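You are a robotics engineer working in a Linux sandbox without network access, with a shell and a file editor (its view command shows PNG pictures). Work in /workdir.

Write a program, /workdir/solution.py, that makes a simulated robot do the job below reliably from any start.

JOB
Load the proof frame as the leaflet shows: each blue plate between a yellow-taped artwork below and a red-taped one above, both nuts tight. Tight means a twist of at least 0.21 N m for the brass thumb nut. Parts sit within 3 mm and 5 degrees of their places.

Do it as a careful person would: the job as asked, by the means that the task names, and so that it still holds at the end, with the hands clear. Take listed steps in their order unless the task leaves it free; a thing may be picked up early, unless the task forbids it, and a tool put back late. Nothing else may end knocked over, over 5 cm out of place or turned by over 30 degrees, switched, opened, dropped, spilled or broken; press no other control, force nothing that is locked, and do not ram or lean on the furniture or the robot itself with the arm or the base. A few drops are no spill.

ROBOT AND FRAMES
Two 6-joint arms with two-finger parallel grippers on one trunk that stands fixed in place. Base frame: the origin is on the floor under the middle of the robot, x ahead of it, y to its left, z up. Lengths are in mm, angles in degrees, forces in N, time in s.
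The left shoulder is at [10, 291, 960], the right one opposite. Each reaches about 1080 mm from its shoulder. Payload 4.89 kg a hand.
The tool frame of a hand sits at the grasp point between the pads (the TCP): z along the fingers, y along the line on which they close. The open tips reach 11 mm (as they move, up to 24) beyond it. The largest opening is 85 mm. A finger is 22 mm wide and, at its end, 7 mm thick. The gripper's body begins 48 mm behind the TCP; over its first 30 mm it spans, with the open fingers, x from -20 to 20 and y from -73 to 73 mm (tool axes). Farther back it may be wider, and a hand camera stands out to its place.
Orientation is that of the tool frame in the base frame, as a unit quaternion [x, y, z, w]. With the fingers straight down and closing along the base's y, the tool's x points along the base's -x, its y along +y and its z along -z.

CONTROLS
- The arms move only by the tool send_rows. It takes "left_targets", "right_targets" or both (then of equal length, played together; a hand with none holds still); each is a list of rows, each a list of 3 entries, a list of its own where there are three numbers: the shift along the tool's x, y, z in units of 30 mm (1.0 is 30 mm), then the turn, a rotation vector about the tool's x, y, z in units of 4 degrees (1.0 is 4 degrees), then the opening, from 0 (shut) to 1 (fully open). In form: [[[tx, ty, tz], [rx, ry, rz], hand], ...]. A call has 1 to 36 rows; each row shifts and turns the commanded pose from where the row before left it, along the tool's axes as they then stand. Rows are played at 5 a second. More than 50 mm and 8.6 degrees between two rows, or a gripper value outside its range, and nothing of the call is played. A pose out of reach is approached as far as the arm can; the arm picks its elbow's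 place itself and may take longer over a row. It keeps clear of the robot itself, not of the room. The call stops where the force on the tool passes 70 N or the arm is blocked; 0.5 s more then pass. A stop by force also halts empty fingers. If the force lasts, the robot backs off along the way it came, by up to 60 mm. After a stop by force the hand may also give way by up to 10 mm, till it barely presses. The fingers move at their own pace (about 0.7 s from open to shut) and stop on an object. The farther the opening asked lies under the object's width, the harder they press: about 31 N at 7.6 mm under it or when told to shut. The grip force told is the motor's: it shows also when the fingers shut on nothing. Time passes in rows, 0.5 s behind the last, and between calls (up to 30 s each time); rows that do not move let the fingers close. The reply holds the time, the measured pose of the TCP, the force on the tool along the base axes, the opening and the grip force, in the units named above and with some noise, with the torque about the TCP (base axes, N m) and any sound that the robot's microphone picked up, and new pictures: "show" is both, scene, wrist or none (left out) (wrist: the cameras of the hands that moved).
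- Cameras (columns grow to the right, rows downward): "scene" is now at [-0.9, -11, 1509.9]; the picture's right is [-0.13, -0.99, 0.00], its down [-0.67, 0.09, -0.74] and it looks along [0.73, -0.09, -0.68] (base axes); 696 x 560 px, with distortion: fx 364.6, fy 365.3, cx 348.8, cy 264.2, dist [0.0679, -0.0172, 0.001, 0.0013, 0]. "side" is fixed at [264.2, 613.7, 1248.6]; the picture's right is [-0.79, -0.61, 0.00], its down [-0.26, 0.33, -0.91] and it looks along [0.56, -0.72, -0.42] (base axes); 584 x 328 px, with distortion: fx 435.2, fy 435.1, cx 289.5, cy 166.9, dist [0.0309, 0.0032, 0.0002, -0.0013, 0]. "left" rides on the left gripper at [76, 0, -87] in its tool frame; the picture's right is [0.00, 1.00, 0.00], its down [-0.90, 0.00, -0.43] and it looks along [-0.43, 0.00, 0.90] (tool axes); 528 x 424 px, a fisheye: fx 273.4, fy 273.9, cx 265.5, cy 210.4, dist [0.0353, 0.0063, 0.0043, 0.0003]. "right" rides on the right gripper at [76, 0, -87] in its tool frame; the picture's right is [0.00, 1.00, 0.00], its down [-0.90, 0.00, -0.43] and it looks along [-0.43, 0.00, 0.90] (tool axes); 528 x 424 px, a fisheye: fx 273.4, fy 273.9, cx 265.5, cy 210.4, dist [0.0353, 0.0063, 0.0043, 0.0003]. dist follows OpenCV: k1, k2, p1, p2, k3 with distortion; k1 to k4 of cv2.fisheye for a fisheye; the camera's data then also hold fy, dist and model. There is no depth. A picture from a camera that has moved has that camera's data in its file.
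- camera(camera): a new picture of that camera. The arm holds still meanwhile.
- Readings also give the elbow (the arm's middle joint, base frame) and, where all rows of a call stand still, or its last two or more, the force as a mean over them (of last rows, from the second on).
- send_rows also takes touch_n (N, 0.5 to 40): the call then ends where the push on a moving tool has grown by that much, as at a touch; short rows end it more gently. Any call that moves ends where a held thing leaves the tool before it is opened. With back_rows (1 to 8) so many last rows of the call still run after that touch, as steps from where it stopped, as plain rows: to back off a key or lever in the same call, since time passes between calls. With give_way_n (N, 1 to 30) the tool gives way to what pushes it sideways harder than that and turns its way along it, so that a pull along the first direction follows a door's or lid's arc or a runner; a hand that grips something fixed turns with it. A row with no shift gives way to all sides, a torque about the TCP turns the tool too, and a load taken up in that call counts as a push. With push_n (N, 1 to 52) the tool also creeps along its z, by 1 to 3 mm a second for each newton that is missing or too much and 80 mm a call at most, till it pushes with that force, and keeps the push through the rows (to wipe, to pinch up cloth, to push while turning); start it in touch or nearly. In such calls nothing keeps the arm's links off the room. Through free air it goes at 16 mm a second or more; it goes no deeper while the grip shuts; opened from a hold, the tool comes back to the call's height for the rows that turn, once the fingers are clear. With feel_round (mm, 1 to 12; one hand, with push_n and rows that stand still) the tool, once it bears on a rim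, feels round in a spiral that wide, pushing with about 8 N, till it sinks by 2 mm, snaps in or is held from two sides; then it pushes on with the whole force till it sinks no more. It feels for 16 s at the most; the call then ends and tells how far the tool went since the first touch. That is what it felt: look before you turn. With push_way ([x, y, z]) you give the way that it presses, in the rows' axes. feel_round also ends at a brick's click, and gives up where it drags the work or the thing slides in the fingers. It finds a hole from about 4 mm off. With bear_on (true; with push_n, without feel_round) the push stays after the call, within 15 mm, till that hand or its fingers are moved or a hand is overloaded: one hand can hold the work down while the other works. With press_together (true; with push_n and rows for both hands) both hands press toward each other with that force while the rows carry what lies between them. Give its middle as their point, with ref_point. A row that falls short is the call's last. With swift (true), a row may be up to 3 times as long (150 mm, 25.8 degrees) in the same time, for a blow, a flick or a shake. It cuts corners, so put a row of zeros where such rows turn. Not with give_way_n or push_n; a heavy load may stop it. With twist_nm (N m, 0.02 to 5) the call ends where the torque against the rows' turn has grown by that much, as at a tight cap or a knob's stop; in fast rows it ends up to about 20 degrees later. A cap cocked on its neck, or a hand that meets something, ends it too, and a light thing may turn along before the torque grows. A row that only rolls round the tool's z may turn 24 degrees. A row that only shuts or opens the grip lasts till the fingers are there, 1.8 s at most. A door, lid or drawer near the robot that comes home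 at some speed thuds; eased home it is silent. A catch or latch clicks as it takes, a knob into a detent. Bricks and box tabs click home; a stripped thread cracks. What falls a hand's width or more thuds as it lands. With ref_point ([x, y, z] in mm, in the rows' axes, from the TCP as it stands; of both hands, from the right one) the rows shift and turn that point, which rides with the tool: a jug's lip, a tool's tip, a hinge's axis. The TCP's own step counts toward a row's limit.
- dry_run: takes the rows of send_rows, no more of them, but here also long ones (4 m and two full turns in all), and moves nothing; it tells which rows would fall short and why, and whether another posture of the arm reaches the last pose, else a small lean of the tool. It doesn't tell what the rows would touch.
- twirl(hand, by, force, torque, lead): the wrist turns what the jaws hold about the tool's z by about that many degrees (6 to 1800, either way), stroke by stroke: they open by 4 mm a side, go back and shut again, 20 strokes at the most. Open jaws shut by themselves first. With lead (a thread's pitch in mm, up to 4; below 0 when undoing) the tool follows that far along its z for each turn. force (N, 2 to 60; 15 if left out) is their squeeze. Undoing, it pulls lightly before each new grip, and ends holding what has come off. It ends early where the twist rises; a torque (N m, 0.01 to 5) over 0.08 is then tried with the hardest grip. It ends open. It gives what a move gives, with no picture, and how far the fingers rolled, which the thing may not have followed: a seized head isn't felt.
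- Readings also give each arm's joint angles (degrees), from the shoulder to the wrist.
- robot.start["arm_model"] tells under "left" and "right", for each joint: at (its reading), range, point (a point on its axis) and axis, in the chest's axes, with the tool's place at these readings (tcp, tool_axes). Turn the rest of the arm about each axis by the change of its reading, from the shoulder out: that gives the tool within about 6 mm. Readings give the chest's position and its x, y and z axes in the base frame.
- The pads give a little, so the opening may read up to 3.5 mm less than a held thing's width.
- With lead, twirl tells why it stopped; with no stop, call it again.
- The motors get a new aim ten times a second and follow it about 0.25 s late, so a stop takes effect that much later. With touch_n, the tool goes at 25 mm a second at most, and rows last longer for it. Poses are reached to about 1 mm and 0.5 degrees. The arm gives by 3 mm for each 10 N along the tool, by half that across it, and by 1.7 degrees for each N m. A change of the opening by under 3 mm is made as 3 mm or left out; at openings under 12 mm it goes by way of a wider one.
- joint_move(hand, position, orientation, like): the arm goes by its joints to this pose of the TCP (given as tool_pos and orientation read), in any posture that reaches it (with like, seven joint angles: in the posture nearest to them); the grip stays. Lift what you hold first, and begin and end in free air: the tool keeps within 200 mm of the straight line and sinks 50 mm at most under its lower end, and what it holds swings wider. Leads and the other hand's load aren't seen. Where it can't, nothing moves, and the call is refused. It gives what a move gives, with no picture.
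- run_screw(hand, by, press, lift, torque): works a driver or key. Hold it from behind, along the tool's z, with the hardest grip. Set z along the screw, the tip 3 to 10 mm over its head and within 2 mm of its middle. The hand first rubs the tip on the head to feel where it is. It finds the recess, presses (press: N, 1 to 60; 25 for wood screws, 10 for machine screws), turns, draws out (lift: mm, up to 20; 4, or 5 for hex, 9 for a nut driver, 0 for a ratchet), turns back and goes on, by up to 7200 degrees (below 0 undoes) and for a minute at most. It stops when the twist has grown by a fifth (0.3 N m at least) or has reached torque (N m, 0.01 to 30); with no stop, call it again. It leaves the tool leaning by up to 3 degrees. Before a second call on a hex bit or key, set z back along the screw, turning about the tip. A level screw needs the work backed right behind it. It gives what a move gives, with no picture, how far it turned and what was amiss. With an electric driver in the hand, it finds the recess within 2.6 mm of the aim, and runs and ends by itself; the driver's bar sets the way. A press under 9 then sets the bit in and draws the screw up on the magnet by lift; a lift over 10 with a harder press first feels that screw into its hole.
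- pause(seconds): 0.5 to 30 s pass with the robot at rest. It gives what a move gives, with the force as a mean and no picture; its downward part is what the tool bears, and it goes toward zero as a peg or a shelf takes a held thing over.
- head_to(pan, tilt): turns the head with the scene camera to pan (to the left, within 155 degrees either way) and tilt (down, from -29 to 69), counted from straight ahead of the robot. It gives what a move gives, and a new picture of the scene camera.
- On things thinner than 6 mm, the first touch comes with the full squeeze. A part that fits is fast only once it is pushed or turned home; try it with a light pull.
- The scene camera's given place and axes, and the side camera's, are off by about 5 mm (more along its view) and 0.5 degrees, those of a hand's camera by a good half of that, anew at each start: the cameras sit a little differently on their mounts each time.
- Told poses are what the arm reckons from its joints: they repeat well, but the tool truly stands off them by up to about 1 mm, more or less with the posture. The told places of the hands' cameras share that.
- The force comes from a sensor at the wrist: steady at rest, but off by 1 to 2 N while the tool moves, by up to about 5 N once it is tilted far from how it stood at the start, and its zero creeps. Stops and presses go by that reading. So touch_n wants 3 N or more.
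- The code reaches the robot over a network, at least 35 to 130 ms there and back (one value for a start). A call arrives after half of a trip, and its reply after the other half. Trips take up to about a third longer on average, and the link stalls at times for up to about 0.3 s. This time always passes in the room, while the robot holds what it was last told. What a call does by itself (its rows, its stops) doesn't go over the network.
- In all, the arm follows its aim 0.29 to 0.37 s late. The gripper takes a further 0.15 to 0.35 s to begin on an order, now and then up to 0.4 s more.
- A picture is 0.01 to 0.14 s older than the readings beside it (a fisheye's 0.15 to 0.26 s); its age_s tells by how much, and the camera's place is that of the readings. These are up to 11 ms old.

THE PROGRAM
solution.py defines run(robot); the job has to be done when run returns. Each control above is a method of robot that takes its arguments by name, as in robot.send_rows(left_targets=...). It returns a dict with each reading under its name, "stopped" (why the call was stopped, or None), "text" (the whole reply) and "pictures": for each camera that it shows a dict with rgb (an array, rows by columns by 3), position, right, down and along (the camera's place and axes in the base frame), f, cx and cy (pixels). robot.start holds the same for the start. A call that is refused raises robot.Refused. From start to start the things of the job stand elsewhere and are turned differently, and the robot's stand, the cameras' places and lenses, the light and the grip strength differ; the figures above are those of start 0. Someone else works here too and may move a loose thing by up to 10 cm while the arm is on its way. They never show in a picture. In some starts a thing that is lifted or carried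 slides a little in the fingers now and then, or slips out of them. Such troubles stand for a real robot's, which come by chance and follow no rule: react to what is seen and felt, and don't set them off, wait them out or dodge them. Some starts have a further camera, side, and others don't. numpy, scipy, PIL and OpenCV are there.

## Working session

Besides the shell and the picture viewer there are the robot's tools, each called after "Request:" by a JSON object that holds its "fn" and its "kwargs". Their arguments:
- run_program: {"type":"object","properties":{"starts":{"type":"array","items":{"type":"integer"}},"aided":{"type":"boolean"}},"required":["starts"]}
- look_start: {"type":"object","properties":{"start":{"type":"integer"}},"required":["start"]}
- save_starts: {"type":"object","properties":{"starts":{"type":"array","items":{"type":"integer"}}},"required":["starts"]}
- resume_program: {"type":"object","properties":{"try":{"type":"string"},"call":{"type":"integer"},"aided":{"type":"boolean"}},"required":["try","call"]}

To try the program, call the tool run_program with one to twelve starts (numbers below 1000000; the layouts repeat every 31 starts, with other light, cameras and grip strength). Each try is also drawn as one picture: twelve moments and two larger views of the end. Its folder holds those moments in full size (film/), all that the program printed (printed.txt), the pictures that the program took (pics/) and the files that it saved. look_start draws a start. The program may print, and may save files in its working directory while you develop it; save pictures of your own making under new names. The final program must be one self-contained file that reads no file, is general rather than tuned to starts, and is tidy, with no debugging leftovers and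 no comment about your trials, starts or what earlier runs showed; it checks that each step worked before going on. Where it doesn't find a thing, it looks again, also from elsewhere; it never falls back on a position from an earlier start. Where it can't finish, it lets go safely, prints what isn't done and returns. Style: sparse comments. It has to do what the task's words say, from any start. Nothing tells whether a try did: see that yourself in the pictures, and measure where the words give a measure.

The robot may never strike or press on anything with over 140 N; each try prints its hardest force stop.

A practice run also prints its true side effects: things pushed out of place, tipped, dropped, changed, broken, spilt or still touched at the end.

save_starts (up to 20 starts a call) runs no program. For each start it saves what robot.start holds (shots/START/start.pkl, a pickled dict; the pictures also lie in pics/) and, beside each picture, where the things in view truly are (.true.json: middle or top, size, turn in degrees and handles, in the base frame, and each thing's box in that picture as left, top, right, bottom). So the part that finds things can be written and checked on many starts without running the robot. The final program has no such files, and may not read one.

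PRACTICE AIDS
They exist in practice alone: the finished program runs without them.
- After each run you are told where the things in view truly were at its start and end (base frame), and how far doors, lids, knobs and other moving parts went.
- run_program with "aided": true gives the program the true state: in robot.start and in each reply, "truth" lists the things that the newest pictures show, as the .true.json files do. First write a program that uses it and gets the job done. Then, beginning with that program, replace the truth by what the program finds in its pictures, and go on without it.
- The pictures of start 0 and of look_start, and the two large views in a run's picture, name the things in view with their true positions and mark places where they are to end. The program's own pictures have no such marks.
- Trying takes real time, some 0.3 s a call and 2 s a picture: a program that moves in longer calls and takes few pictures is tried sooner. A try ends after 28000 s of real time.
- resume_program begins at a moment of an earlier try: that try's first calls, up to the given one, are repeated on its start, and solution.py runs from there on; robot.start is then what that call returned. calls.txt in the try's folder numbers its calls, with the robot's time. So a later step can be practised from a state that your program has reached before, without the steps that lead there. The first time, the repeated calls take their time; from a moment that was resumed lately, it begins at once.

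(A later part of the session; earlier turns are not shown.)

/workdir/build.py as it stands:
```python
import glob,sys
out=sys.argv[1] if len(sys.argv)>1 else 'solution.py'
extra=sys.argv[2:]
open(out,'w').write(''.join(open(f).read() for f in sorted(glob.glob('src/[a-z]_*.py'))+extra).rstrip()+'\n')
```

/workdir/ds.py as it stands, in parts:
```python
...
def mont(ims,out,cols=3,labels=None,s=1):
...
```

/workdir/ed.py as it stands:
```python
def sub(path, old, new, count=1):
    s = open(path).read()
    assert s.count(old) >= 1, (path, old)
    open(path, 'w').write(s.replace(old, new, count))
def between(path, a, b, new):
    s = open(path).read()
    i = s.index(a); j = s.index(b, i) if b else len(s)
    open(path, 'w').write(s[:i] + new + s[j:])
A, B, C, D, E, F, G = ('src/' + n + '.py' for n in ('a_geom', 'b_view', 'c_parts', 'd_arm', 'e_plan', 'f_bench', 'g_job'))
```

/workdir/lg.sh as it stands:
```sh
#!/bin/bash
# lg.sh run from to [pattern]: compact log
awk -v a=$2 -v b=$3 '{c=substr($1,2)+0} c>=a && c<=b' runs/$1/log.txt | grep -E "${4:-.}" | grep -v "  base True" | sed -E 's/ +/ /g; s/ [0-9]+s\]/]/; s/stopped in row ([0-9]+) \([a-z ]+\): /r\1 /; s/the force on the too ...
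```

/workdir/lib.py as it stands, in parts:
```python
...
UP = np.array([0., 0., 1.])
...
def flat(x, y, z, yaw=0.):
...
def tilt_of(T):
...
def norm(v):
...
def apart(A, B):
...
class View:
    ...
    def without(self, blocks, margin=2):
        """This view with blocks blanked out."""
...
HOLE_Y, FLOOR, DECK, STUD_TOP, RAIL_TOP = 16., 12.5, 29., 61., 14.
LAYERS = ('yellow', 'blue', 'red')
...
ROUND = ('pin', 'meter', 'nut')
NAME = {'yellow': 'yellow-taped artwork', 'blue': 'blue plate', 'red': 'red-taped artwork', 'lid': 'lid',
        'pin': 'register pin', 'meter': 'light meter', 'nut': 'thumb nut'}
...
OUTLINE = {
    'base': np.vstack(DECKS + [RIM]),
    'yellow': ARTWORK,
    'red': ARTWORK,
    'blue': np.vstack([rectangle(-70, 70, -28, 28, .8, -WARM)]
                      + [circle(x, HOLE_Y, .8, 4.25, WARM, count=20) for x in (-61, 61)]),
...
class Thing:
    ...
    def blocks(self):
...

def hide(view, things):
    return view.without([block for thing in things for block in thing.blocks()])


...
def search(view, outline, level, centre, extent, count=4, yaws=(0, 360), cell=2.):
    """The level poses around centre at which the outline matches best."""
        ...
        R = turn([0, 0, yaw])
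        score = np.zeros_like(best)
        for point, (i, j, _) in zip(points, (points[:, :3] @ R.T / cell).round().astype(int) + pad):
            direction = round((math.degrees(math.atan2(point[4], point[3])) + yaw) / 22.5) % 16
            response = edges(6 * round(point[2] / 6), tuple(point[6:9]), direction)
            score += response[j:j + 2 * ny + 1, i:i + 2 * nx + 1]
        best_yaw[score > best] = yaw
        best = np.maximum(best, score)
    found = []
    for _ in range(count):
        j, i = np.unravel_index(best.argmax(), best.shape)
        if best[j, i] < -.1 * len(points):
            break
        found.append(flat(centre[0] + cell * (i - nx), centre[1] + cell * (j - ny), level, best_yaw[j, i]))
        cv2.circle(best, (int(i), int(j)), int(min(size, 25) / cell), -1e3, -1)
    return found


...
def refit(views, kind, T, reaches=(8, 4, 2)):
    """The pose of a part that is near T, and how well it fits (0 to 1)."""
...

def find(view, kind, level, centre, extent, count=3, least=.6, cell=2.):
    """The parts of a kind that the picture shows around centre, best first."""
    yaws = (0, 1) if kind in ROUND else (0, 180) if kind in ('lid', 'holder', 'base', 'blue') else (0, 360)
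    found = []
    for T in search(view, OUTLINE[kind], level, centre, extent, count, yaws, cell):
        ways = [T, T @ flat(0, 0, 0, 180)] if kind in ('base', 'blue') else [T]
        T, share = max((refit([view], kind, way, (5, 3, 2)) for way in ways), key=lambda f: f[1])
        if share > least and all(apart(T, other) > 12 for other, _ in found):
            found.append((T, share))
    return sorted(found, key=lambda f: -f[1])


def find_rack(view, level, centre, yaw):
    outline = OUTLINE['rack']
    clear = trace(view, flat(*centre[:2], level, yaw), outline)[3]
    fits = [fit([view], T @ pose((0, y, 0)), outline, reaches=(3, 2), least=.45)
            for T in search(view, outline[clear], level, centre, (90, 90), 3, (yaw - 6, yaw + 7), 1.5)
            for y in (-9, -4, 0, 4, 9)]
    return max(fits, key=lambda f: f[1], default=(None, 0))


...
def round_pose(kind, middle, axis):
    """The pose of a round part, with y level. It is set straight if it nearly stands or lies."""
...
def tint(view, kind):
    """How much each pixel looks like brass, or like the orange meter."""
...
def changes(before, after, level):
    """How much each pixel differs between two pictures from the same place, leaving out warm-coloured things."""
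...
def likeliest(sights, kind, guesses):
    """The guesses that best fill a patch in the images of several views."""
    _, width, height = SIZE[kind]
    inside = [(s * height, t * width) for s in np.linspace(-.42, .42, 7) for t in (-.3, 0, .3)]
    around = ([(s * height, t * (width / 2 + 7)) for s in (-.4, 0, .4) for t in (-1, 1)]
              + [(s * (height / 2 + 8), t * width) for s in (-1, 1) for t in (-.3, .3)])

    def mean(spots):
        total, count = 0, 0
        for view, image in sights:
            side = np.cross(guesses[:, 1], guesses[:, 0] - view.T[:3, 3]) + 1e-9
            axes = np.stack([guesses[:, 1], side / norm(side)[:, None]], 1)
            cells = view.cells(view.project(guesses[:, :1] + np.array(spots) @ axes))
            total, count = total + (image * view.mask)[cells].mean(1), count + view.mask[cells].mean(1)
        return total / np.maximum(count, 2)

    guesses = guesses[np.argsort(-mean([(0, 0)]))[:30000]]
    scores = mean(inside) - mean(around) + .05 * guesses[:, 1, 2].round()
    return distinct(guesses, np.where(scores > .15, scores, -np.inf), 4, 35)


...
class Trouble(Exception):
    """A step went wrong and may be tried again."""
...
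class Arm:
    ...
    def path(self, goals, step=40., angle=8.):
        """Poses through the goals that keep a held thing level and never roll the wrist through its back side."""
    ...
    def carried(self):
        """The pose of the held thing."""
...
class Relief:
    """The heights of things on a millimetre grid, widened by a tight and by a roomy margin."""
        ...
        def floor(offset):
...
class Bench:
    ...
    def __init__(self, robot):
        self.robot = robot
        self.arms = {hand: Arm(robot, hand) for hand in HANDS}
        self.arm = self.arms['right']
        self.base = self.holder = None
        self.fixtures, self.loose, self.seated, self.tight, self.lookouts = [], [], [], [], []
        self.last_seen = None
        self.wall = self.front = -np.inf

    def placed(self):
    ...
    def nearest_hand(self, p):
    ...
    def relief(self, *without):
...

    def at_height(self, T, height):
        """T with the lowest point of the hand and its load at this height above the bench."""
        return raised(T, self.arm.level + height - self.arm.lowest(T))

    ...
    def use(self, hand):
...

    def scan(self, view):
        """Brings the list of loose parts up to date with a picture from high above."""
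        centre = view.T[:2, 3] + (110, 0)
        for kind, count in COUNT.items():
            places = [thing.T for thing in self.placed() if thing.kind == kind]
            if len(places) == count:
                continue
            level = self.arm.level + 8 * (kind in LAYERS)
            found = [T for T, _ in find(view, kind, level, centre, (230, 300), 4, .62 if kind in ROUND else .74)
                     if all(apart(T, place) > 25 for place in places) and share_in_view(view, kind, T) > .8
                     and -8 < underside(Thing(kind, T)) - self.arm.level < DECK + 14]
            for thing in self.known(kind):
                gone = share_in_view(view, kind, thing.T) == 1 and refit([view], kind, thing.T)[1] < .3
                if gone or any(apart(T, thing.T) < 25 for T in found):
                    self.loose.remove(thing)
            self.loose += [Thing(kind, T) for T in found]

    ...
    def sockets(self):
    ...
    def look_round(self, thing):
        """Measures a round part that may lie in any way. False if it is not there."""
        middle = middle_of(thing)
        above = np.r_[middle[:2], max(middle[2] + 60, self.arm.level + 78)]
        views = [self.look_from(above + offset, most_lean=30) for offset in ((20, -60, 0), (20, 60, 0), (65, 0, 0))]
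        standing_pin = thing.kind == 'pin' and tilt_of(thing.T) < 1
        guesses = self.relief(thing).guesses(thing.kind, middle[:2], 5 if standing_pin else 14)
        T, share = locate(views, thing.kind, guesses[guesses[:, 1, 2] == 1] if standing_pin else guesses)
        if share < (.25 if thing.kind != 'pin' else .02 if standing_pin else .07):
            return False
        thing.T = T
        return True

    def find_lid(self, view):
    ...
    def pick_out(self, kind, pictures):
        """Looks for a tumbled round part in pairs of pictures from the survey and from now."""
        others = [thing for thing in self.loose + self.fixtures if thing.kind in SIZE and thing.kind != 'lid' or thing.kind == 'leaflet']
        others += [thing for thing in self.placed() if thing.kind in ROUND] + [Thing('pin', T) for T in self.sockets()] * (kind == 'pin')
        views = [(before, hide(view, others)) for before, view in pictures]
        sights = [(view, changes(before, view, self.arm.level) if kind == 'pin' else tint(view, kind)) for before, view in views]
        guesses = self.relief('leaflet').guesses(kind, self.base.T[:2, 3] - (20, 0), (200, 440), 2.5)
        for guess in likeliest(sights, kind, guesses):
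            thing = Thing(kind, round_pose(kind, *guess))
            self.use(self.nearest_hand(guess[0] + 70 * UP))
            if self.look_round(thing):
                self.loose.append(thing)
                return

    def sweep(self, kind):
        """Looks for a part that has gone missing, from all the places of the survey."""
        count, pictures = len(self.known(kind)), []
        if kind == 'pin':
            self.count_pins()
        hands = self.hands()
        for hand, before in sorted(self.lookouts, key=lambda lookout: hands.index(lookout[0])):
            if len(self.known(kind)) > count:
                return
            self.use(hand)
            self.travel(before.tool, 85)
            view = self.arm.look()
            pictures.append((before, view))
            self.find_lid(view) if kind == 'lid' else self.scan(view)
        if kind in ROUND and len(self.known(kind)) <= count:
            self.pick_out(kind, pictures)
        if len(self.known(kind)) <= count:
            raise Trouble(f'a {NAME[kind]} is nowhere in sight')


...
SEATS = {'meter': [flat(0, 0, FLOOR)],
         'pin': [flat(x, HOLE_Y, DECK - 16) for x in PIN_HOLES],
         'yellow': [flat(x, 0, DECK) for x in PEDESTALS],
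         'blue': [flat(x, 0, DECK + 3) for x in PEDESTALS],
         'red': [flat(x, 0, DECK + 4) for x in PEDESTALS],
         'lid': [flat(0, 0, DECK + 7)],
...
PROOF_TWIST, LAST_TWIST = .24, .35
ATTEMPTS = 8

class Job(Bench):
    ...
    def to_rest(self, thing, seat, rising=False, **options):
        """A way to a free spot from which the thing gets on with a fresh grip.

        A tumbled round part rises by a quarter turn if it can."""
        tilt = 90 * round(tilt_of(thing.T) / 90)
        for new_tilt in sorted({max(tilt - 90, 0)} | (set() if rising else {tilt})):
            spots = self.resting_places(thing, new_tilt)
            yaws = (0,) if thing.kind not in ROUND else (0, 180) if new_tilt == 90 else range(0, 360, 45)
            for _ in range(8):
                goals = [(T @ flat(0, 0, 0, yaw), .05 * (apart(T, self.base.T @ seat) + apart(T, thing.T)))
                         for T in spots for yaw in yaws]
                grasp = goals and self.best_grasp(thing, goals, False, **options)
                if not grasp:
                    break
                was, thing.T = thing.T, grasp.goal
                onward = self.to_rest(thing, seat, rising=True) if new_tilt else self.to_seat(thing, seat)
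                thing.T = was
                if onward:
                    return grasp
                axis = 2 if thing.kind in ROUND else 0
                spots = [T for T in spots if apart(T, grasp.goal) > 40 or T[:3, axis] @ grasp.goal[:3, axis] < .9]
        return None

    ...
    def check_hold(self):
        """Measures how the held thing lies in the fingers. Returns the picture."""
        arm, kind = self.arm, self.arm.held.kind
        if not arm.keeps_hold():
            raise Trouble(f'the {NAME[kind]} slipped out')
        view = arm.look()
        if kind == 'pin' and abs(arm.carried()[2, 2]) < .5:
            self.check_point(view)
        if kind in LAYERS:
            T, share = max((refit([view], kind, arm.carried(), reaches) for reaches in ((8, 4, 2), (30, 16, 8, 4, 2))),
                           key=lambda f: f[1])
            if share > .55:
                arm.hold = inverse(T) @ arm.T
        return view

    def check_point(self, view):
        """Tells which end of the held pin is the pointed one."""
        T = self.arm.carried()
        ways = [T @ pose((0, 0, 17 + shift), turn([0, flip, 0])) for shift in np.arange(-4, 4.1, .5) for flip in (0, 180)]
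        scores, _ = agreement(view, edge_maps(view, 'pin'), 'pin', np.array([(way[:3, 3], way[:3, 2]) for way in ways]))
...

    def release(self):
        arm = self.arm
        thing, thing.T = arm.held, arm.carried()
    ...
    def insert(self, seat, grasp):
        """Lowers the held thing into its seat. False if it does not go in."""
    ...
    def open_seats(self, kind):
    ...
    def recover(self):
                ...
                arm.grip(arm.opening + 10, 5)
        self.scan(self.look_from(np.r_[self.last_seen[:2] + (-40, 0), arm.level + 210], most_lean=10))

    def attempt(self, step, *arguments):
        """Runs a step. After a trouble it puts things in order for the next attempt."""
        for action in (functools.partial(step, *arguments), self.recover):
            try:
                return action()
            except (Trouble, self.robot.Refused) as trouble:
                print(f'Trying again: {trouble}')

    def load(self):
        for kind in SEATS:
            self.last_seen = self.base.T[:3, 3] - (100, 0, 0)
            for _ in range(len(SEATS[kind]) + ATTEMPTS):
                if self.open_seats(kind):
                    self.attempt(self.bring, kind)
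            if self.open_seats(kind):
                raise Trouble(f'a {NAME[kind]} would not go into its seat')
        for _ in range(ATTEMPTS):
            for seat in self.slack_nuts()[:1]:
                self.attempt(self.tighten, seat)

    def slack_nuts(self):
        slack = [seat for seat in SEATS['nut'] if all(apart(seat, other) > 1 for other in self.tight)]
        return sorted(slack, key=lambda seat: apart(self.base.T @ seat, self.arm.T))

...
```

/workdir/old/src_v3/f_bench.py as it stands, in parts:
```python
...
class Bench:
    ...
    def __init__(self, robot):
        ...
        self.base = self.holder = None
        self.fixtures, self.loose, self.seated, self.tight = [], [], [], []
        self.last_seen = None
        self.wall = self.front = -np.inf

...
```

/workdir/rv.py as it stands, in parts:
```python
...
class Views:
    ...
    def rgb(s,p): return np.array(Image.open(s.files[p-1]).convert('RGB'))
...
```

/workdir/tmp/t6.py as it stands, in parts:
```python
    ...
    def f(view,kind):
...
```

View /workdir/tmp/m.png

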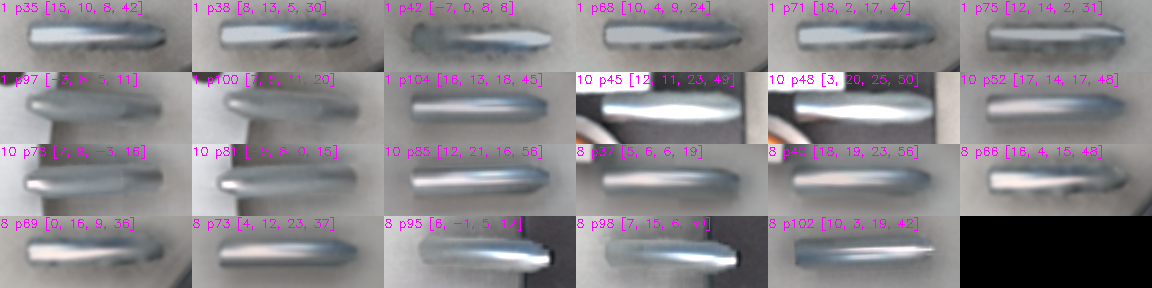

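```bash
cd /workdir && python - <<'E'
from ed import *
CR='src/c_round.py'
between(G,"    def check_point(","    def release(self):","")
sub(G,'''        if kind == 'pin' and abs(arm.carried()[2, 2]) < .5:
            self.check_point(view)
''','')
sub(G,'''        tilt = 90 * round(tilt_of(thing.T) / 90)
        for new_tilt in sorted({max(tilt - 90, 0)} | (set() if rising else {tilt})):
''','''        tilt = 90 * round(tilt_of(thing.T) / 90)
        # Which end of a pin is its point shows only once it lies flat.
        sure = thing.kind != 'pin' or abs(tilt_of(thing.T) - tilt) < 1
        for new_tilt in sorted({max(tilt - 90 * sure, 0), *[tilt] * (not rising)}):
''')
sub(CR,"-np.inf), 4, 35)","-np.inf), 6, 35)")
between(F,"        others = [thing for thing in self.loose + self.fixtures if","    def sweep(self, kind):",'''        others = [thing for thing in self.things() if thing.kind in ROUND + ('leaflet',)]
        if kind == 'pin':
            others += [Thing('pin', T) for T in self.sockets()]
            sights = [(hide(view, others, 5), changes(before, view, self.arm.level)) for before, view in pictures]
        else:
            views = [hide(view, others + [thing for thing in self.loose if thing.kind in LAYERS]) for _, view in pictures]
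            sights = [(view, tint(view, kind)) for view in views]
        guesses = self.floor(kind).guesses(kind, self.base.T[:2, 3] - (20, 0), (200, 440), 2.5)
        for thing in others:
            guesses = guesses[norm(guesses[:, 0, :2] - thing.T[:2, 3]) > 10]
        guesses = likeliest(sights, kind, guesses)
        for guess in sorted(guesses, key=lambda guess: sum(norm(guess[0] - p) < 12 for p in self.tried))[:3]:
            self.tried.append(guess[0])
            thing = Thing(kind, round_pose(kind, *guess))
            self.use(self.nearest_hand(guess[0] + 70 * UP))
            if self.look_round(thing):
                self.loose.append(thing)
                return

''')
sub(F,"guesses = self.relief(thing).guesses(thing.kind, middle[:2]","guesses = self.floor(thing.kind).guesses(thing.kind, middle[:2]")
sub(F,'''    def at_height(self, T, height):''','''    def floor(self, kind):
        """What a fallen round part may rest on. It rolls under loose sheets."""
        things = [self.base] + [thing for thing in self.fixtures + self.placed() if thing.kind not in (kind, 'leaflet')]
        return Relief(things, self.arm.level)

    def at_height(self, T, height):''')
sub(F,"self.fixtures, self.loose, self.seated, self.tight, self.lookouts = [], [], [], [], []\n","self.fixtures, self.loose, self.seated, self.tight = [], [], [], []\n        self.lookouts, self.tried = [], []\n")
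sub(C,'''def hide(view, things):
    return view.without([block for thing in things for block in thing.blocks()])''','''def hide(view, things, margin=2):
    return view.without([block for thing in things for block in thing.blocks()], margin)''')

# several levels
sub(C,'''def find(view, kind, level, centre, extent, count=3, least=.6, cell=2.):
    """The parts of a kind that the picture shows around centre, best first."""''','''def find(view, kind, levels, centre, extent, count=3, least=.6, cell=2.):
    """The parts of a kind that the picture shows around centre at about one of the levels, best first."""''')
between(C,"    found = []\n    for T in search(view, OUTLINE[kind], level","\n\ndef find_rack",'''    starts = [T for level in np.atleast_1d(levels) for T in search(view, OUTLINE[kind], level, centre, extent, count, yaws, cell)]
    if kind in ('base', 'blue'):
        starts += [T @ flat(0, 0, 0, 180) for T in starts]
    found = []
    for T, share in sorted((refit([view], kind, T, (5, 3, 2)) for T in starts), key=lambda f: -f[1]):
        if share > least and all(apart(T, other) > 12 for other, _ in found):
            found.append((T, share))
    return found
''')
sub(F,'''    def scan(self, view):
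        """Brings the list of loose parts up to date with a picture from high above."""''','''    def scan(self, view, lost=None):
        """Brings the list of loose parts up to date with a picture from high above. A lost one may lie on the frame."""''')
sub(F,"            level = self.arm.level + 8 * (kind in LAYERS)\n","            level = self.arm.level + np.array([0] if kind in ROUND else [8, 25, 42] if kind == lost else [8])\n")
sub(F,"- self.arm.level < DECK + 14]","- self.arm.level < (STUD_TOP if kind == lost else DECK + 14)]")
sub(F,"self.find_lid(view) if kind == 'lid' else self.scan(view)","self.find_lid(view) if kind == 'lid' else self.scan(view, kind)")
sub(G,"most_lean=10))\n\n    def attempt","most_lean=10), self.stage)\n\n    def attempt")
sub(F,"        self.last_seen = None\n","        self.stage = self.last_seen = None\n")
between(G,"    def attempt(self","    def slack_nuts",'''    def attempt(self, step, *arguments):
        """Runs a step. After a trouble it puts things in order for the next attempt, and returns False."""
        for action in (functools.partial(step, *arguments), self.recover):
            try:
                action()
                return action != self.recover
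            except (Trouble, self.robot.Refused) as trouble:
                print(f'Trying again: {trouble}')
        return False

    def load(self):
        for self.stage in SEATS:
            self.last_seen = self.base.T[:3, 3] - (100, 0, 0)
            patience = len(SEATS[self.stage]) + PATIENCE
            while self.open_seats(self.stage):
                if patience <= 0:
                    raise Trouble(f'a {NAME[self.stage]} would not go into its seat')
                patience -= 1 if self.attempt(self.bring, self.stage) else 2
        for _ in range(PATIENCE // 2):
            for seat in self.slack_nuts()[:1]:
                self.attempt(self.tighten, seat)

''')
sub(G,"ATTEMPTS = 8","PATIENCE = 20")
E
cat > tmp/cfg.py <<'E'

_SEED = 2; _CHANCE = {'yellow': .8, 'blue': .8, 'red': .8, 'lid': 1}; _KINDS = ('meter', 'pin', 'yellow', 'blue', 'red', 'lid')
E
python build.py solution.py dbg.py tmp/cfg.py inject.py && python -c "import solution"; python build.py lib.py
```

```text
(no output)
```

Request:
{"fn": "run_program", "kwargs": {"starts": [0,2,4,6,12,13,14,15]}}

```text
start 0: the program ran to its end; ended at 681 s after 360 calls; force stops 0; side effects: none; picture: runs/034_start0/film.png
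truly, at the start (base frame, mm): proof frame base middle [812.0, -187.0, 771.0], turned -85.0 degrees; yellow-taped lower artwork middle [696.0, 200.0, 755.0], turned -92.0 degrees; red-taped upper artwork middle [925.0, 184.0, 755.0], turned -91.0 degrees; small blue test plate middle [812.0, 167.0, 754.0], turned -94.0 degrees; register pin middle [700.0, 27.0, 757.0], turned -90.0 degrees; register pin middle [700.0, -18.0, 757.0], turned -90.0 degrees; yellow-taped lower artwork middle [908.0, -485.0, 755.0], turned -89.0 degrees; red-taped upper artwork middle [821.0, -502.0, 755.0], turned -88.0 degrees; small blue test plate middle [723.0, -485.0, 754.0], turned -90.0 degrees; register pin middle [700.0, -63.0, 757.0], turned -90.0 degrees; register pin middle [700.0, -108.0, 757.0], turned -90.0 degrees; orange light meter middle [658.0, -408.0, 750.0], turned -165.0 degrees; clear pressure lid middle [940.0, -150.0, 758.0], turned -90.0 degrees; brass thumb nut middle [680.0, -185.0, 747.0], turned 160.0 degrees; brass thumb nut middle [686.0, -337.0, 747.0], turned -113.0 degrees
truly, at the end (base frame, mm): proof frame base middle [812.0, -187.0, 771.0], turned -85.0 degrees; yellow-taped lower artwork middle [804.0, -92.0, 770.0], turned -85.0 degrees; red-taped upper artwork middle [803.0, -91.0, 774.0], turned -85.0 degrees; small blue test plate middle [803.0, -92.0, 772.0], turned -85.0 degrees; register pin middle [814.0, -30.0, 770.0], turned -100.0 degrees; register pin middle [825.0, -151.0, 770.0], turned -39.0 degrees; yellow-taped lower artwork middle [821.0, -281.0, 770.0], turned -84.0 degrees; red-taped upper artwork middle [820.0, -281.0, 774.0], turned -85.0 degrees; small blue test plate middle [821.0, -281.0, 772.0], turned -85.0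 degrees; register pin middle [831.0, -219.0, 770.0], turned -130.0 degrees; register pin middle [842.0, -341.0, 770.0], turned -70.0 degrees; orange light meter middle [812.0, -187.0, 763.0], turned 140.0 degrees; clear pressure lid middle [813.0, -186.0, 780.0], turned -85.0 degrees; brass thumb nut middle [680.0, -185.0, 747.0], turned 160.0 degrees; brass thumb nut middle [686.0, -337.0, 747.0], turned -113.0 degrees; red mesh tin middle [755.0, 690.0, 749.0], turned -90.0 degrees
Trying again: dropped
Trying again: dropped
Trying again: dropped
Trying again: dropped
Trying again: dropped
The frame is loaded and both nuts are tight.

start 2: the program ran to its end; ended at 649 s after 319 calls; force stops 0; side effects: none; picture: runs/034_start2/film.png
truly, at the start (base frame, mm): proof frame base middle [834.0, -142.0, 771.0], turned -91.0 degrees; yellow-taped lower artwork middle [689.0, 252.0, 755.0], turned -97.0 degrees; red-taped upper artwork middle [924.0, 215.0, 755.0], turned -88.0 degrees; small blue test plate middle [822.0, 218.0, 754.0], turned -96.0 degrees; register pin middle [700.0, 77.0, 757.0], turned -90.0 degrees; register pin middle [700.0, 32.0, 757.0], turned -90.0 degrees; yellow-taped lower artwork middle [891.0, -434.0, 755.0], turned -90.0 degrees; red-taped upper artwork middle [809.0, -457.0, 755.0], turned -90.0 degrees; small blue test plate middle [695.0, -455.0, 754.0], turned -92.0 degrees; register pin middle [700.0, -13.0, 757.0], turned -90.0 degrees; register pin middle [700.0, -58.0, 757.0], turned -90.0 degrees; orange light meter middle [735.0, -112.0, 750.0], turned 49.0 degrees; clear pressure lid middle [940.0, -100.0, 758.0], turned -90.0 degrees; brass thumb nut middle [668.0, -158.0, 747.0],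 turned 167.0 degrees; brass thumb nut middle [735.0, -201.0, 747.0], turned -79.0 degrees
truly, at the end (base frame, mm): proof frame base middle [834.0, -142.0, 771.0], turned -91.0 degrees; yellow-taped lower artwork middle [835.0, -47.0, 770.0], turned -91.0 degrees; red-taped upper artwork middle [882.0, 24.0, 759.0], turned -89.0 degrees; small blue test plate middle [835.0, -48.0, 772.0], turned -90.0 degrees; register pin middle [852.0, 14.0, 770.0], turned -178.0 degrees; register pin middle [850.0, -108.0, 770.0], turned -45.0 degrees; yellow-taped lower artwork middle [832.0, -237.0, 770.0], turned -91.0 degrees; red-taped upper artwork middle [809.0, -457.0, 755.0], turned -90.0 degrees; small blue test plate middle [832.0, -237.0, 772.0], turned -91.0 degrees; register pin middle [849.0, -177.0, 770.0], turned -136.0 degrees; register pin middle [848.0, -298.0, 770.0], turned -60.0 degrees; orange light meter middle [834.0, -142.0, 763.0], turned 137.0 degrees; clear pressure lid middle [940.0, -100.0, 758.0], turned -90.0 degrees; brass thumb nut middle [668.0, -158.0, 747.0], turned 167.0 degrees; brass thumb nut middle [735.0, -201.0, 747.0], turned -79.0 degrees
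Trying again: dropped
Trying again: dropped
Trying again: a red-taped artwork is nowhere in sight
Trying again: a red-taped artwork is nowhere in sight
Trying again: there is no way to take the red-taped artwork
Trying again: there is no way to take the red-taped artwork
Trying again: there is no way to take the red-taped artwork
Trying again: there is no way to take the red-taped artwork
Trying again: there is no way to take the red-taped artwork
Trying again: there is no way to take the red-taped artwork
Trying again: there is no way to take the red-taped artwork
Trying again: there is no way to take the red-taped artwork
Stopped: a red-taped artwork would not go into its seat
Not done: 2 x red-taped artwork, 1 x lid

start 4: the program ran to its end; ended at 775 s after 332 calls; force stops 0; side effects: none; picture: runs/034_start4/film.png
truly, at the start (base frame, mm): proof frame base middle [814.0, -143.0, 771.0], turned -85.0 degrees; yellow-taped lower artwork middle [709.0, 174.0, 755.0], turned -90.0 degrees; red-taped upper artwork middle [1005.0, 149.0, 741.0], turned -105.0 degrees; small blue test plate middle [792.0, 202.0, 754.0], turned -93.0 degrees; register pin middle [700.0, 27.0, 757.0], turned -90.0 degrees; register pin middle [700.0, -18.0, 757.0], turned -90.0 degrees; yellow-taped lower artwork middle [905.0, -485.0, 755.0], turned -90.0 degrees; red-taped upper artwork middle [790.0, -505.0, 755.0], turned -88.0 degrees; small blue test plate middle [683.0, -499.0, 754.0], turned -89.0 degrees; register pin middle [700.0, -63.0, 757.0], turned -90.0 degrees; register pin middle [700.0, -108.0, 757.0], turned -90.0 degrees; orange light meter middle [665.0, -157.0, 750.0], turned -125.0 degrees; clear pressure lid middle [940.0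, -150.0, 758.0], turned -90.0 degrees; brass thumb nut middle [664.0, -221.0, 747.0], turned -79.0 degrees; brass thumb nut middle [658.0, -302.0, 747.0], turned -96.0 degrees
truly, at the end (base frame, mm): proof frame base middle [814.0, -143.0, 771.0], turned -85.0 degrees; yellow-taped lower artwork middle [709.0, 174.0, 755.0], turned -90.0 degrees; red-taped upper artwork middle [1005.0, 149.0, 741.0], turned -105.0 degrees; small blue test plate middle [792.0, 202.0, 754.0], turned -93.0 degrees; register pin middle [817.0, 14.0, 770.0], turned -114.0 degrees; register pin middle [828.0, -107.0, 770.0], turned -40.0 degrees; yellow-taped lower artwork middle [894.0, -307.0, 760.0], turned -84.0 degrees; red-taped upper artwork middle [790.0, -505.0, 755.0], turned -88.0 degrees; small blue test plate middle [683.0, -499.0, 754.0], turned -89.0 degrees; register pin middle [833.0, -175.0, 770.0], turned -130.0 degrees; register pin middle [844.0, -297.0, 770.0], turned -55.0 degrees; orange light meter middle [815.0, -143.0, 763.0], turned 149.0 degrees; clear pressure lid middle [940.0, -150.0, 758.0], turned -90.0 degrees; brass thumb nut middle [664.0, -221.0, 747.0], turned -79.0 degrees; brass thumb nut middle [658.0, -302.0, 747.0], turned -96.0 degrees; red mesh tin middle [755.0, 690.0, 749.0], turned -90.0 degrees
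Trying again: dropped
Trying again: a yellow-taped artwork is nowhere in sight
Trying again: a yellow-taped artwork is nowhere in sight
Trying again: a yellow-taped artwork is nowhere in sight
Trying again: a yellow-taped artwork is nowhere in sight
Trying again: a yellow-taped artwork is nowhere in sight
Trying again: a yellow-taped artwork is nowhere in sight
Trying again: a yellow-taped artwork is nowhere in sight
Trying again: a yellow-taped artwork is nowhere in sight
Trying again: a yellow-taped artwork is nowhere in sight
Trying again: a yellow-taped artwork is nowhere in sight
Stopped: a yellow-taped artwork would not go into its seat
Not done: 2 x yellow-taped artwork, 2 x blue plate, 2 x red-taped artwork, 1 x lid

start 6: the program ran to its end; ended at 889 s after 468 calls; force stops 0; side effects: none; picture: runs/034_start6/film.png
truly, at the start (base frame, mm): proof frame base middle [868.0, -230.0, 771.0], turned -91.0 degrees; yellow-taped lower artwork middle [744.0, 150.0, 755.0], turned -95.0 degrees; red-taped upper artwork middle [955.0, 135.0, 755.0], turned -90.0 degrees; small blue test plate middle [845.0, 75.0, 752.0], turned -95.0 degrees; register pin middle [750.0, -23.0, 757.0], turned -90.0 degrees; register pin middle [750.0, -68.0, 757.0], turned -90.0 degrees; yellow-taped lower artwork middle [955.0, -535.0, 755.0], turned -90.0 degrees; red-taped upper artwork middle [880.0, -555.0, 755.0], turned -92.0 degrees; small blue test plate middle [740.0, -551.0, 754.0], turned -92.0 degrees; register pin middle [750.0, -113.0, 757.0], turned -90.0 degrees; register pin middle [750.0, -158.0, 757.0], turned -90.0 degrees; orange light meter middle [769.0, -235.0, 750.0], turned -79.0 degrees; clear pressure lid middle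 [990.0, -200.0, 758.0], turned -90.0 degrees; brass thumb nut middle [772.0, -300.0, 747.0], turned 63.0 degrees; brass thumb nut middle [725.0, -380.0, 747.0], turned 154.0 degrees
truly, at the end (base frame, mm): proof frame base middle [868.0, -230.0, 771.0], turned -91.0 degrees; yellow-taped lower artwork middle [868.0, -135.0, 770.0], turned -91.0 degrees; red-taped upper artwork middle [868.0, -134.0, 774.0], turned -91.0 degrees; small blue test plate middle [868.0, -134.0, 772.0], turned -90.0 degrees; register pin middle [885.0, -74.0, 770.0], turned -166.0 degrees; register pin middle [884.0, -196.0, 770.0], turned -46.0 degrees; yellow-taped lower artwork middle [866.0, -324.0, 770.0], turned -91.0 degrees; red-taped upper artwork middle [866.0, -324.0, 774.0], turned -91.0 degrees; small blue test plate middle [866.0, -324.0, 772.0], turned -91.0 degrees; register pin middle [883.0, -264.0, 770.0], turned -136.0 degrees; register pin middle [881.0, -386.0, 770.0], turned -61.0 degrees; orange light meter middle [868.0, -230.0, 763.0], turned 11.0 degrees; clear pressure lid middle [926.0, -222.0, 754.0], turned -90.0 degrees; brass thumb nut middle [772.0, -300.0, 747.0], turned 63.0 degrees; brass thumb nut middle [725.0, -380.0, 747.0], turned 154.0 degrees
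Trying again: the grip missed the light meter
Trying again: dropped
Trying again: dropped
Trying again: dropped
Trying again: dropped
Trying again: dropped
Trying again: the lid is not where it was
Trying again: the lid is not where it was
Trying again: the lid is not where it was
Trying again: the lid is not where it was
Trying again: the lid is not where it was
Trying again: the lid is not where it was
Trying again: the lid is not where it was
Trying again: the lid is not where it was
Trying again: the lid is not where it was
Trying again: the lid is not where it was
Stopped: a lid would not go into its seat
Not done: 1 x lid

start 12: the program ran to its end; ended at 949 s after 423 calls; force stops 0; side effects: none; picture: runs/034_start12/film.png
truly, at the start (base frame, mm): proof frame base middle [833.0, -157.0, 771.0], turned -93.0 degrees; yellow-taped lower artwork middle [673.0, 198.0, 755.0], turned -82.0 degrees; red-taped upper artwork middle [904.0, 170.0, 755.0], turned -94.0 degrees; small blue test plate middle [817.0, 205.0, 754.0], turned -91.0 degrees; register pin middle [700.0, 27.0, 757.0], turned -90.0 degrees; register pin middle [700.0, -18.0, 757.0], turned -90.0 degrees; yellow-taped lower artwork middle [908.0, -501.0, 755.0], turned -91.0 degrees; red-taped upper artwork middle [807.0, -501.0, 755.0], turned -96.0 degrees; small blue test plate middle [676.0, -468.0, 754.0], turned -94.0 degrees; register pin middle [700.0, -63.0, 757.0], turned -90.0 degrees; register pin middle [700.0, -108.0, 757.0], turned -90.0 degrees; orange light meter middle [693.0, -179.0, 750.0], turned 123.0 degrees; clear pressure lid middle [940.0, -150.0, 758.0], turned -90.0 degrees; brass thumb nut middle [710.0, -246.0, 747.0], turned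 -129.0 degrees; brass thumb nut middle [674.0, -326.0, 747.0], turned -87.0 degrees
truly, at the end (base frame, mm): proof frame base middle [833.0, -157.0, 771.0], turned -93.0 degrees; yellow-taped lower artwork middle [770.0, -30.0, 749.0], turned -94.0 degrees; red-taped upper artwork middle [904.0, 170.0, 755.0], turned -94.0 degrees; small blue test plate middle [817.0, 205.0, 754.0], turned -91.0 degrees; register pin middle [858.0, -2.0, 770.0], turned 171.0 degrees; register pin middle [851.0, -124.0, 770.0], turned -48.0 degrees; yellow-taped lower artwork middle [828.0, -251.0, 770.0], turned -93.0 degrees; red-taped upper artwork middle [807.0, -501.0, 755.0], turned -96.0 degrees; small blue test plate middle [676.0, -468.0, 754.0], turned -94.0 degrees; register pin middle [846.0, -192.0, 770.0], turned -139.0 degrees; register pin middle [840.0, -313.0, 770.0], turned -63.0 degrees; orange light meter middle [833.0, -156.0, 763.0], turned -46.0 degrees; clear pressure lid middle [940.0, -150.0, 758.0], turned -90.0 degrees; brass thumb nut middle [710.0, -246.0, 747.0], turned -129.0 degrees; brass thumb nut middle [674.0, -326.0, 747.0], turned -87.0 degrees; red mesh tin middle [755.0, 690.0, 749.0], turned -90.0 degrees
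Trying again: the right arm stopped in row 20 (right hand): the held thing left the tool; the commanded pose is now the measured one
Trying again: the right arm stopped in row 5 (right hand): the held thing left the tool; the commanded pose is now the measured one
Trying again: the left arm stopped in row 7 (left hand): the held thing left the tool; the commanded pose is now the measured one
Trying again: dropped
Trying again: there is no way to take the yellow-taped artwork
Trying again: there is no way to take the yellow-taped artwork
Trying again: there is no way to take the yellow-taped artwork
Trying again: there is no way to take the yellow-taped artwork
Trying again: there is no way to take the yellow-taped artwork
Trying again: there is no way to take the yellow-taped artwork
Trying again: there is no way to take the yellow-taped artwork
Trying again: there is no way to take the yellow-taped artwork
Trying again: there is no way to take the yellow-taped artwork
Trying again: there is no way to take the yellow-taped artwork
Stopped: a yellow-taped artwork would not go into its seat
Not done: 1 x yellow-taped artwork, 2 x blue plate, 2 x red-taped artwork, 1 x lid

start 13: the program ran to its end; ended at 1330 s after 536 calls; force stops 0; side effects: none; picture: runs/034_start13/film.png
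truly, at the start (base frame, mm): proof frame base middle [823.0, -138.0, 771.0], turned -92.0 degrees; yellow-taped lower artwork middle [689.0, 206.0, 755.0], turned -89.0 degrees; red-taped upper artwork middle [893.0, 164.0, 755.0], turned -89.0 degrees; small blue test plate middle [811.0, 168.0, 754.0], turned -90.0 degrees; register pin middle [700.0, 27.0, 757.0], turned -90.0 degrees; register pin middle [700.0, -18.0, 757.0], turned -90.0 degrees; yellow-taped lower artwork middle [926.0, -503.0, 755.0], turned -92.0 degrees; red-taped upper artwork middle [821.0, -497.0, 755.0], turned -90.0 degrees; small blue test plate middle [691.0, -505.0, 754.0], turned -81.0 degrees; register pin middle [700.0, -63.0, 757.0], turned -90.0 degrees; register pin middle [700.0, -108.0, 757.0], turned -90.0 degrees; orange light meter middle [657.0, -237.0, 750.0], turned -58.0 degrees; clear pressure lid middle [940.0, -150.0, 758.0], turned -90.0 degrees; brass thumb nut middle [701.0, -163.0, 747.0], turned -46.0 degrees; brass thumb nut middle [726.0, -380.0, 747.0], turned -96.0 degrees
truly, at the end (base frame, mm): proof frame base middle [823.0, -138.0, 771.0], turned -92.0 degrees; yellow-taped lower artwork middle [728.0, 185.0, 755.0], turned 90.0 degrees; red-taped upper artwork middle [905.0, 219.0, 755.0], turned -64.0 degrees; small blue test plate middle [811.0, 168.0, 754.0], turned -90.0 degrees; register pin middle [845.0, 17.0, 770.0], turned -167.0 degrees; register pin middle [840.0, -105.0, 770.0], turned -47.0 degrees; yellow-taped lower artwork middle [819.0, -233.0, 770.0], turned -92.0 degrees; red-taped upper artwork middle [823.0, -497.0, 755.0], turned -89.0 degrees; small blue test plate middle [691.0, -505.0, 754.0], turned -81.0 degrees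; register pin middle [838.0, -173.0, 770.0], turned -137.0 degrees; register pin middle [833.0, -295.0, 770.0], turned -53.0 degrees; orange light meter middle [823.0, -139.0, 763.0], turned 35.0 degrees; clear pressure lid middle [955.0, 66.0, 762.0], turned -135.0 degrees; brass thumb nut middle [701.0, -163.0, 747.0], turned -46.0 degrees; brass thumb nut middle [726.0, -380.0, 747.0], turned -96.0 degrees; red mesh tin middle [755.0, 690.0, 749.0], turned -90.0 degrees
Trying again: dropped
Trying again: there is no room for the yellow-taped artwork
Trying again: there is no room for the yellow-taped artwork
Trying again: the right arm stopped in row 1 (right hand): the force on the tool changed by as much as was asked; the commanded pose now lies on the row's line, as far along as the tool got
Trying again: there is no room for the yellow-taped artwork
Trying again: dropped
Trying again: the yellow-taped artwork is not in its seat
Trying again: something is in the way at the yellow-taped artwork
Trying again: the yellow-taped artwork is not in its seat
Trying again: the yellow-taped artwork is not in its seat
Stopped: a yellow-taped artwork would not go into its seat
Not done: 1 x yellow-taped artwork, 2 x blue plate, 2 x red-taped artwork, 1 x lid

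start 14: the program ran to its end; ended at 912 s after 508 calls; force stops 0; side effects: none; picture: runs/034_start14/film.png
truly, at the start (base frame, mm): proof frame base middle [832.0, -174.0, 771.0], turned -93.0 degrees; yellow-taped lower artwork middle [671.0, 116.0, 755.0], turned -83.0 degrees; red-taped upper artwork middle [905.0, 135.0, 755.0], turned -90.0 degrees; small blue test plate middle [824.0, 150.0, 754.0], turned -89.0 degrees; register pin middle [700.0, -23.0, 757.0], turned -90.0 degrees; register pin middle [700.0, -68.0, 757.0], turned -90.0 degrees; yellow-taped lower artwork middle [880.0, -557.0, 755.0], turned -89.0 degrees; red-taped upper artwork middle [805.0, -535.0, 755.0], turned -90.0 degrees; small blue test plate middle [667.0, -511.0, 754.0], turned -95.0 degrees; register pin middle [700.0, -113.0, 757.0], turned -90.0 degrees; register pin middle [700.0, -158.0, 757.0], turned -90.0 degrees; orange light meter middle [656.0, -182.0, 750.0], turned -22.0 degrees; clear pressure lid middle [940.0, -200.0, 758.0], turned -90.0 degrees; brass thumb nut middle [739.0, -322.0, 747.0], turned 17.0 degrees; brass thumb nut middle [682.0, -390.0, 747.0], turned 136.0 degrees
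truly, at the end (base frame, mm): proof frame base middle [832.0, -174.0, 771.0], turned -93.0 degrees; yellow-taped lower artwork middle [837.0, -80.0, 770.0], turned -93.0 degrees; red-taped upper artwork middle [836.0, -80.0, 774.0], turned -93.0 degrees; small blue test plate middle [837.0, -80.0, 772.0], turned -93.0 degrees; register pin middle [856.0, -19.0, 770.0], turned -138.0 degrees; register pin middle [850.0, -141.0, 770.0], turned -48.0 degrees; yellow-taped lower artwork middle [828.0, -269.0, 770.0], turned -93.0 degrees; red-taped upper artwork middle [827.0, -269.0, 774.0], turned -93.0 degrees; small blue test plate middle [827.0, -269.0, 772.0], turned -93.0 degrees; register pin middle [846.0, -209.0, 770.0], turned -138.0 degrees; register pin middle [840.0, -331.0, 770.0], turned -66.0 degrees; orange light meter middle [832.0, -174.0, 763.0], turned 66.0 degrees; clear pressure lid middle [877.0, -179.0, 763.0], turned -93.0 degrees; brass thumb nut middle [739.0, -321.0, 747.0], turned 17.0 degrees; brass thumb nut middle [682.0, -390.0, 747.0], turned 136.0 degrees; red mesh tin middle [755.0, 640.0, 749.0], turned -90.0 degrees
Trying again: dropped
Trying again: dropped
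Trying again: dropped
Trying again: dropped
Trying again: dropped
Trying again: dropped
Trying again: the lid is not where it was
Trying again: the lid is not where it was
Trying again: the lid is not where it was
Trying again: the lid is not where it was
Trying again: the lid is not where it was
Trying again: a lid is nowhere in sight
Trying again: a lid is nowhere in sight
Trying again: the lid is not where it was
Trying again: the lid is not where it was
Trying again: a lid is nowhere in sight
Stopped: a lid would not go into its seat
Not done: 1 x lid

start 15: the program ran to its end; ended at 1028 s after 534 calls; force stops 1, the hardest at 70 N; side effects: none; picture: runs/034_start15/film.png
truly, at the start (base frame, mm): proof frame base middle [816.0, -275.0, 771.0], turned 93.0 degrees; yellow-taped lower artwork middle [726.0, 70.0, 755.0], turned -87.0 degrees; red-taped upper artwork middle [1001.0, 101.0, 741.0], turned -93.0 degrees; small blue test plate middle [818.0, 69.0, 754.0], turned -92.0 degrees; register pin middle [700.0, -73.0, 757.0], turned -90.0 degrees; register pin middle [700.0, -118.0, 757.0], turned -90.0 degrees; yellow-taped lower artwork middle [1023.0, -567.0, 741.0], turned -72.0 degrees; red-taped upper artwork middle [792.0, -569.0, 755.0], turned -93.0 degrees; small blue test plate middle [689.0, -573.0, 754.0], turned -87.0 degrees; register pin middle [700.0, -163.0, 757.0], turned -90.0 degrees; register pin middle [700.0, -208.0, 757.0], turned -90.0 degrees; orange light meter middle [669.0, -258.0, 750.0], turned -91.0 degrees; clear pressure lid middle [940.0, -250.0, 758.0], turned -90.0 degrees; brass thumb nut middle [687.0, -310.0, 747.0], turned -50.0 degrees; brass thumb nut middle [671.0, -373.0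, 747.0], turned -72.0 degrees
truly, at the end (base frame, mm): proof frame base middle [816.0, -275.0, 771.0], turned 93.0 degrees; yellow-taped lower artwork middle [812.0, -181.0, 770.0], turned 93.0 degrees; red-taped upper artwork middle [812.0, -180.0, 774.0], turned 93.0 degrees; small blue test plate middle [812.0, -181.0, 772.0], turned 93.0 degrees; register pin middle [793.0, -120.0, 770.0], turned -52.0 degrees; yellow-taped lower artwork middle [822.0, -370.0, 770.0], turned 93.0 degrees; red-taped upper artwork middle [822.0, -371.0, 774.0], turned 93.0 degrees; small blue test plate middle [821.0, -371.0, 772.0], turned 93.0 degrees; orange light meter middle [816.0, -276.0, 763.0], turned 167.0 degrees; clear pressure lid middle [748.0, -279.0, 752.0], turned 92.0 degrees; brass thumb nut middle [687.0, -310.0, 747.0], turned -50.0 degrees; brass thumb nut middle [671.0, -373.0, 747.0], turned -72.0 degrees; red mesh tin middle [755.0, 590.0, 749.0], turned -90.0 degrees; brown sample box right front ear middle [727.0, 697.0, 741.0], turned to -0.0 degrees (shut 90.0, open 0.0)
truly, parts that move: brown sample box right front ear turns from 90 (shut) to 0 (open) degrees: -0 at the start, -0 to -0 on the way, -0 at the end
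Trying again: dropped
Trying again: dropped
Trying again: dropped
Trying again: dropped
Trying again: dropped
Trying again: dropped
Trying again: the lid is not where it was
Trying again: the lid is not where it was
Trying again: the lid is not where it was
Trying again: the lid is not where it was
Trying again: the lid is not where it was
Trying again: the lid is not where it was
Trying again: the lid is not where it was
Trying again: the lid is not where it was
Trying again: the lid is not where it was
Trying again: the lid is not where it was
Stopped: a lid would not go into its seat
Not done: 1 x lid
```

```bash
cd /workdir && for k in 0 2 4 6 12 13 14 15; do echo "## $k"; ./lg.sh 034_start$k 0 900 "INJ|left the tool| find (yel|blue|red|lid)" | awk '/INJ|left the/{print; n=1; next} n>0{print; n--}' | cut -c1-150; done; cat > tmp/last.py <<'E'
import sys; sys.path.insert(0,'.')
from rv import *
import ds,re
ims=[];lab=[]
for a in sys.argv[1:]:
    run,p=a.split(':'); V=Views('runs/'+run); ims.append(V.rgb(int(p))); lab.append(a)
ds.mont(ims,'tmp/m.png',min(3,len(ims)),lab,s=1 if len(ims)<=6 else .8)
E
```

```text
## 0
[138 p38] INJECTED DROP yellow [ 907.4 -481 836.5]
[142 p39] find yellow ['[ 907.4 -485.2 752.4] y-89.1 t0.6 s1.00']
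[195 p49] INJECTED DROP blue [ 722.8 -479.1 833.4]
[199 p50] find blue ['[ 723.1 -483.6 752.1] y-90.5 t0.4 s1.00']
[234 p56] INJECTED DROP blue [803.1 -84 828.5]
[238 p57] find blue ['[804.9 -49.8 788 ] y-86.7 t14.7 s1.00', '[ 818.9 -279.2 773.7] y-84.7 t1.2 s0.90']
[290 p67] INJECTED DROP red [ 819.9 -367.2 830.1]
[294 p68] find red ['[803 -90.7 772.6] y-84.5 t0.7 s0.96', '[ 818.1 -446.2 759.1] y-87.9 t15.9 s0.95']
[327 p75] INJECTED DROP lid [ 939.7 -150.3 832.3]
[333 p77] find lid ['[ 942.1 -149.9 753.9] y90.1 t0 s0.79', '[ 942.1 -117.8 753.9] y90.1 t0 s0.76', '[ 942.1 -169.6 753.9] y90.1 t0 s0.73', '[ 942.1 -
## 2
[177 p46] INJECTED DROP blue [ 750.5 -356.4 832.7]
[181 p47] find blue ['[ 714.5 -420.6 754.1] y-93.2 t0.2 s1.00']
[236 p57] INJECTED DROP red [834.3 -39.3 834.7]
[242 p59] find red ['[ 809.6 -458 752.4] y-90.5 t0.4 s0.93']
## 4
[137 p38] INJECTED DROP yellow [ 821.9 -232.4 836.6]
[141 p39] find blue ['[ 682.9 -500.5 752.5] y-88.6 t0.3 s1.00']
## 6
[148 p40] INJECTED DROP yellow [ 896.2 -389.1 836.1]
[152 p41] find yellow ['[ 927.8 -472.2 754.1] y-91.2 t4.7 s1.00']
[186 p47] INJECTED DROP yellow [837.8 -70.2 834.3]
[190 p48] find yellow ['[800.7 -0.4 746.5] y-89.7 t15.6 s1.00', '[ 867.8 -325 767.4] y-90.8 t0.4 s1.00']
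[242 p56] INJECTED DROP blue [ 840.9 -365.9 834.3]
[246 p57] find blue ['[ 798.3 -447.3 752.5] y-91 t0.3 s1.00']
[300 p67] INJECTED DROP red [ 866.5 -311.9 831.1]
[304 p68] find red ['[ 868.3 -377.3 791.3] y-90.8 t15.9 s0.99']
[359 p79] INJECTED DROP lid [ 868.5 -228.9 827.9]
[367 p82] find lid ['[ 916.4 -222.5 753.1] y89.8 t0 s0.55']
## 12
[48 p18] {} [833, -156.3, 821.5] F [-0.3, 0, 0.1] op 0 r20 the held thing left the tool
[48 p18] TROUBLE the right arm r20 the held thing left the tool
[145 p40] {} [803.7, -3, 834.4] F [-0.2, 0.4, 0.1] op 0 r5 the held thing left the tool
[145 p40] TROUBLE the right arm r5 the held thing left the tool
[149 p41] find yellow ['[674.4 198.2 752.8] y-81.6 t0.6 s0.92']
[253 p65] {} [808.1, -2.7, 831.8] F [0.3, 0.3, -0.7] op 0 r7 the held thing left the tool
[253 p65] TROUBLE the left arm r7 the held thing left the tool
[257 p66] find yellow ['[672.6 198.4 754.1] y-81.2 t0.5 s0.98']
[358 p90] INJECTED DROP yellow [838 -69.4 827.3]
[362 p91] find yellow ['[771.1 -30.1 747.4] y-93.6 t16.2 s1.00']
## 13
[136 p38] INJECTED DROP yellow [ 837.3 -272.2 837.4]
[140 p39] find yellow ['[ 872.7 -352.1 748.1] y-102.1 t19.2 s0.93']
[245 p58] INJECTED DROP yellow [739.2 107.9 828.1]
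[249 p59] find yellow ['[706.6 175.2 753.2] y-90.2 t0.2 s0.95']
## 14
[136 p38] INJECTED DROP yellow [ 863.1 -449.5 836.5]
[140 p39] find yellow ['[ 873.6 -520.6 752.1] y-90.6 t0.4 s1.00']
[174 p45] INJECTED DROP yellow [786.3 -22 827.6]
[178 p46] find yellow ['[743.9 30.2 745.9] y-86.2 t6.5 s1.00', '[ 828.1 -268.9 767.5] y-93 t0.2 s1.00']
[214 p52] INJECTED DROP blue [ 800.7 -313.9 832.8]
[218 p53] find blue ['[ 763.8 -365.7 752.5] y-92.2 t10.8 s0.99']
[258 p60] INJECTED DROP blue [833.1 55.3 828.3]
[262 p61] find blue ['[828.5 92 754.3] y-92.1 t0.3 s1.00']
[296 p67] INJECTED DROP red [837 -78.1 836 ]
[300 p68] find red ['[838 -66.7 781.7] y-90.9 t7.1 s1.00']
[354 p80] INJECTED DROP lid [ 832.3 -173.7 830 ]
[364 p84] find lid ['[ 859.6 -193.3 752.7] y87.5 t0 s0.59']
## 15
[145 p39] INJECTED DROP yellow [ 771.3 -368.9 839.2]
[149 p40] find yellow ['[ 766.2 -345.2 766.4] y-135.8 t23.9 s0.98']
[179 p46] INJECTED DROP yellow [726.3 76.8 820.4]
[183 p47] find yellow ['[727.7 70.2 753.7] y-87.2 t0.5 s1.00']
[238 p57] INJECTED DROP blue [797.8 -20.6 834.4]
[242 p58] find blue ['[818.6 57.9 752.9] y-89.8 t1 s0.98']
[277 p64] INJECTED DROP red [ 770.4 -368.4 836.3]
[281 p65] find red ['[ 758.5 -359.1 764.1] y-138 t20.9 s1.00']
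[323 p72] INJECTED DROP red [909.4 146 811.9]
[327 p73] find red ['[969 90.7 747.9] y-92.3 t15.9 s0.93']
[389 p83] INJECTED DROP lid [ 816.8 -276.7 831.1]
[401 p88] find lid ['[ 952.7 -194.5 753.8] y90.8 t0 s0.61', '[ 952.5 -179.6 753.8] y90.8 t0 s0.56']
```

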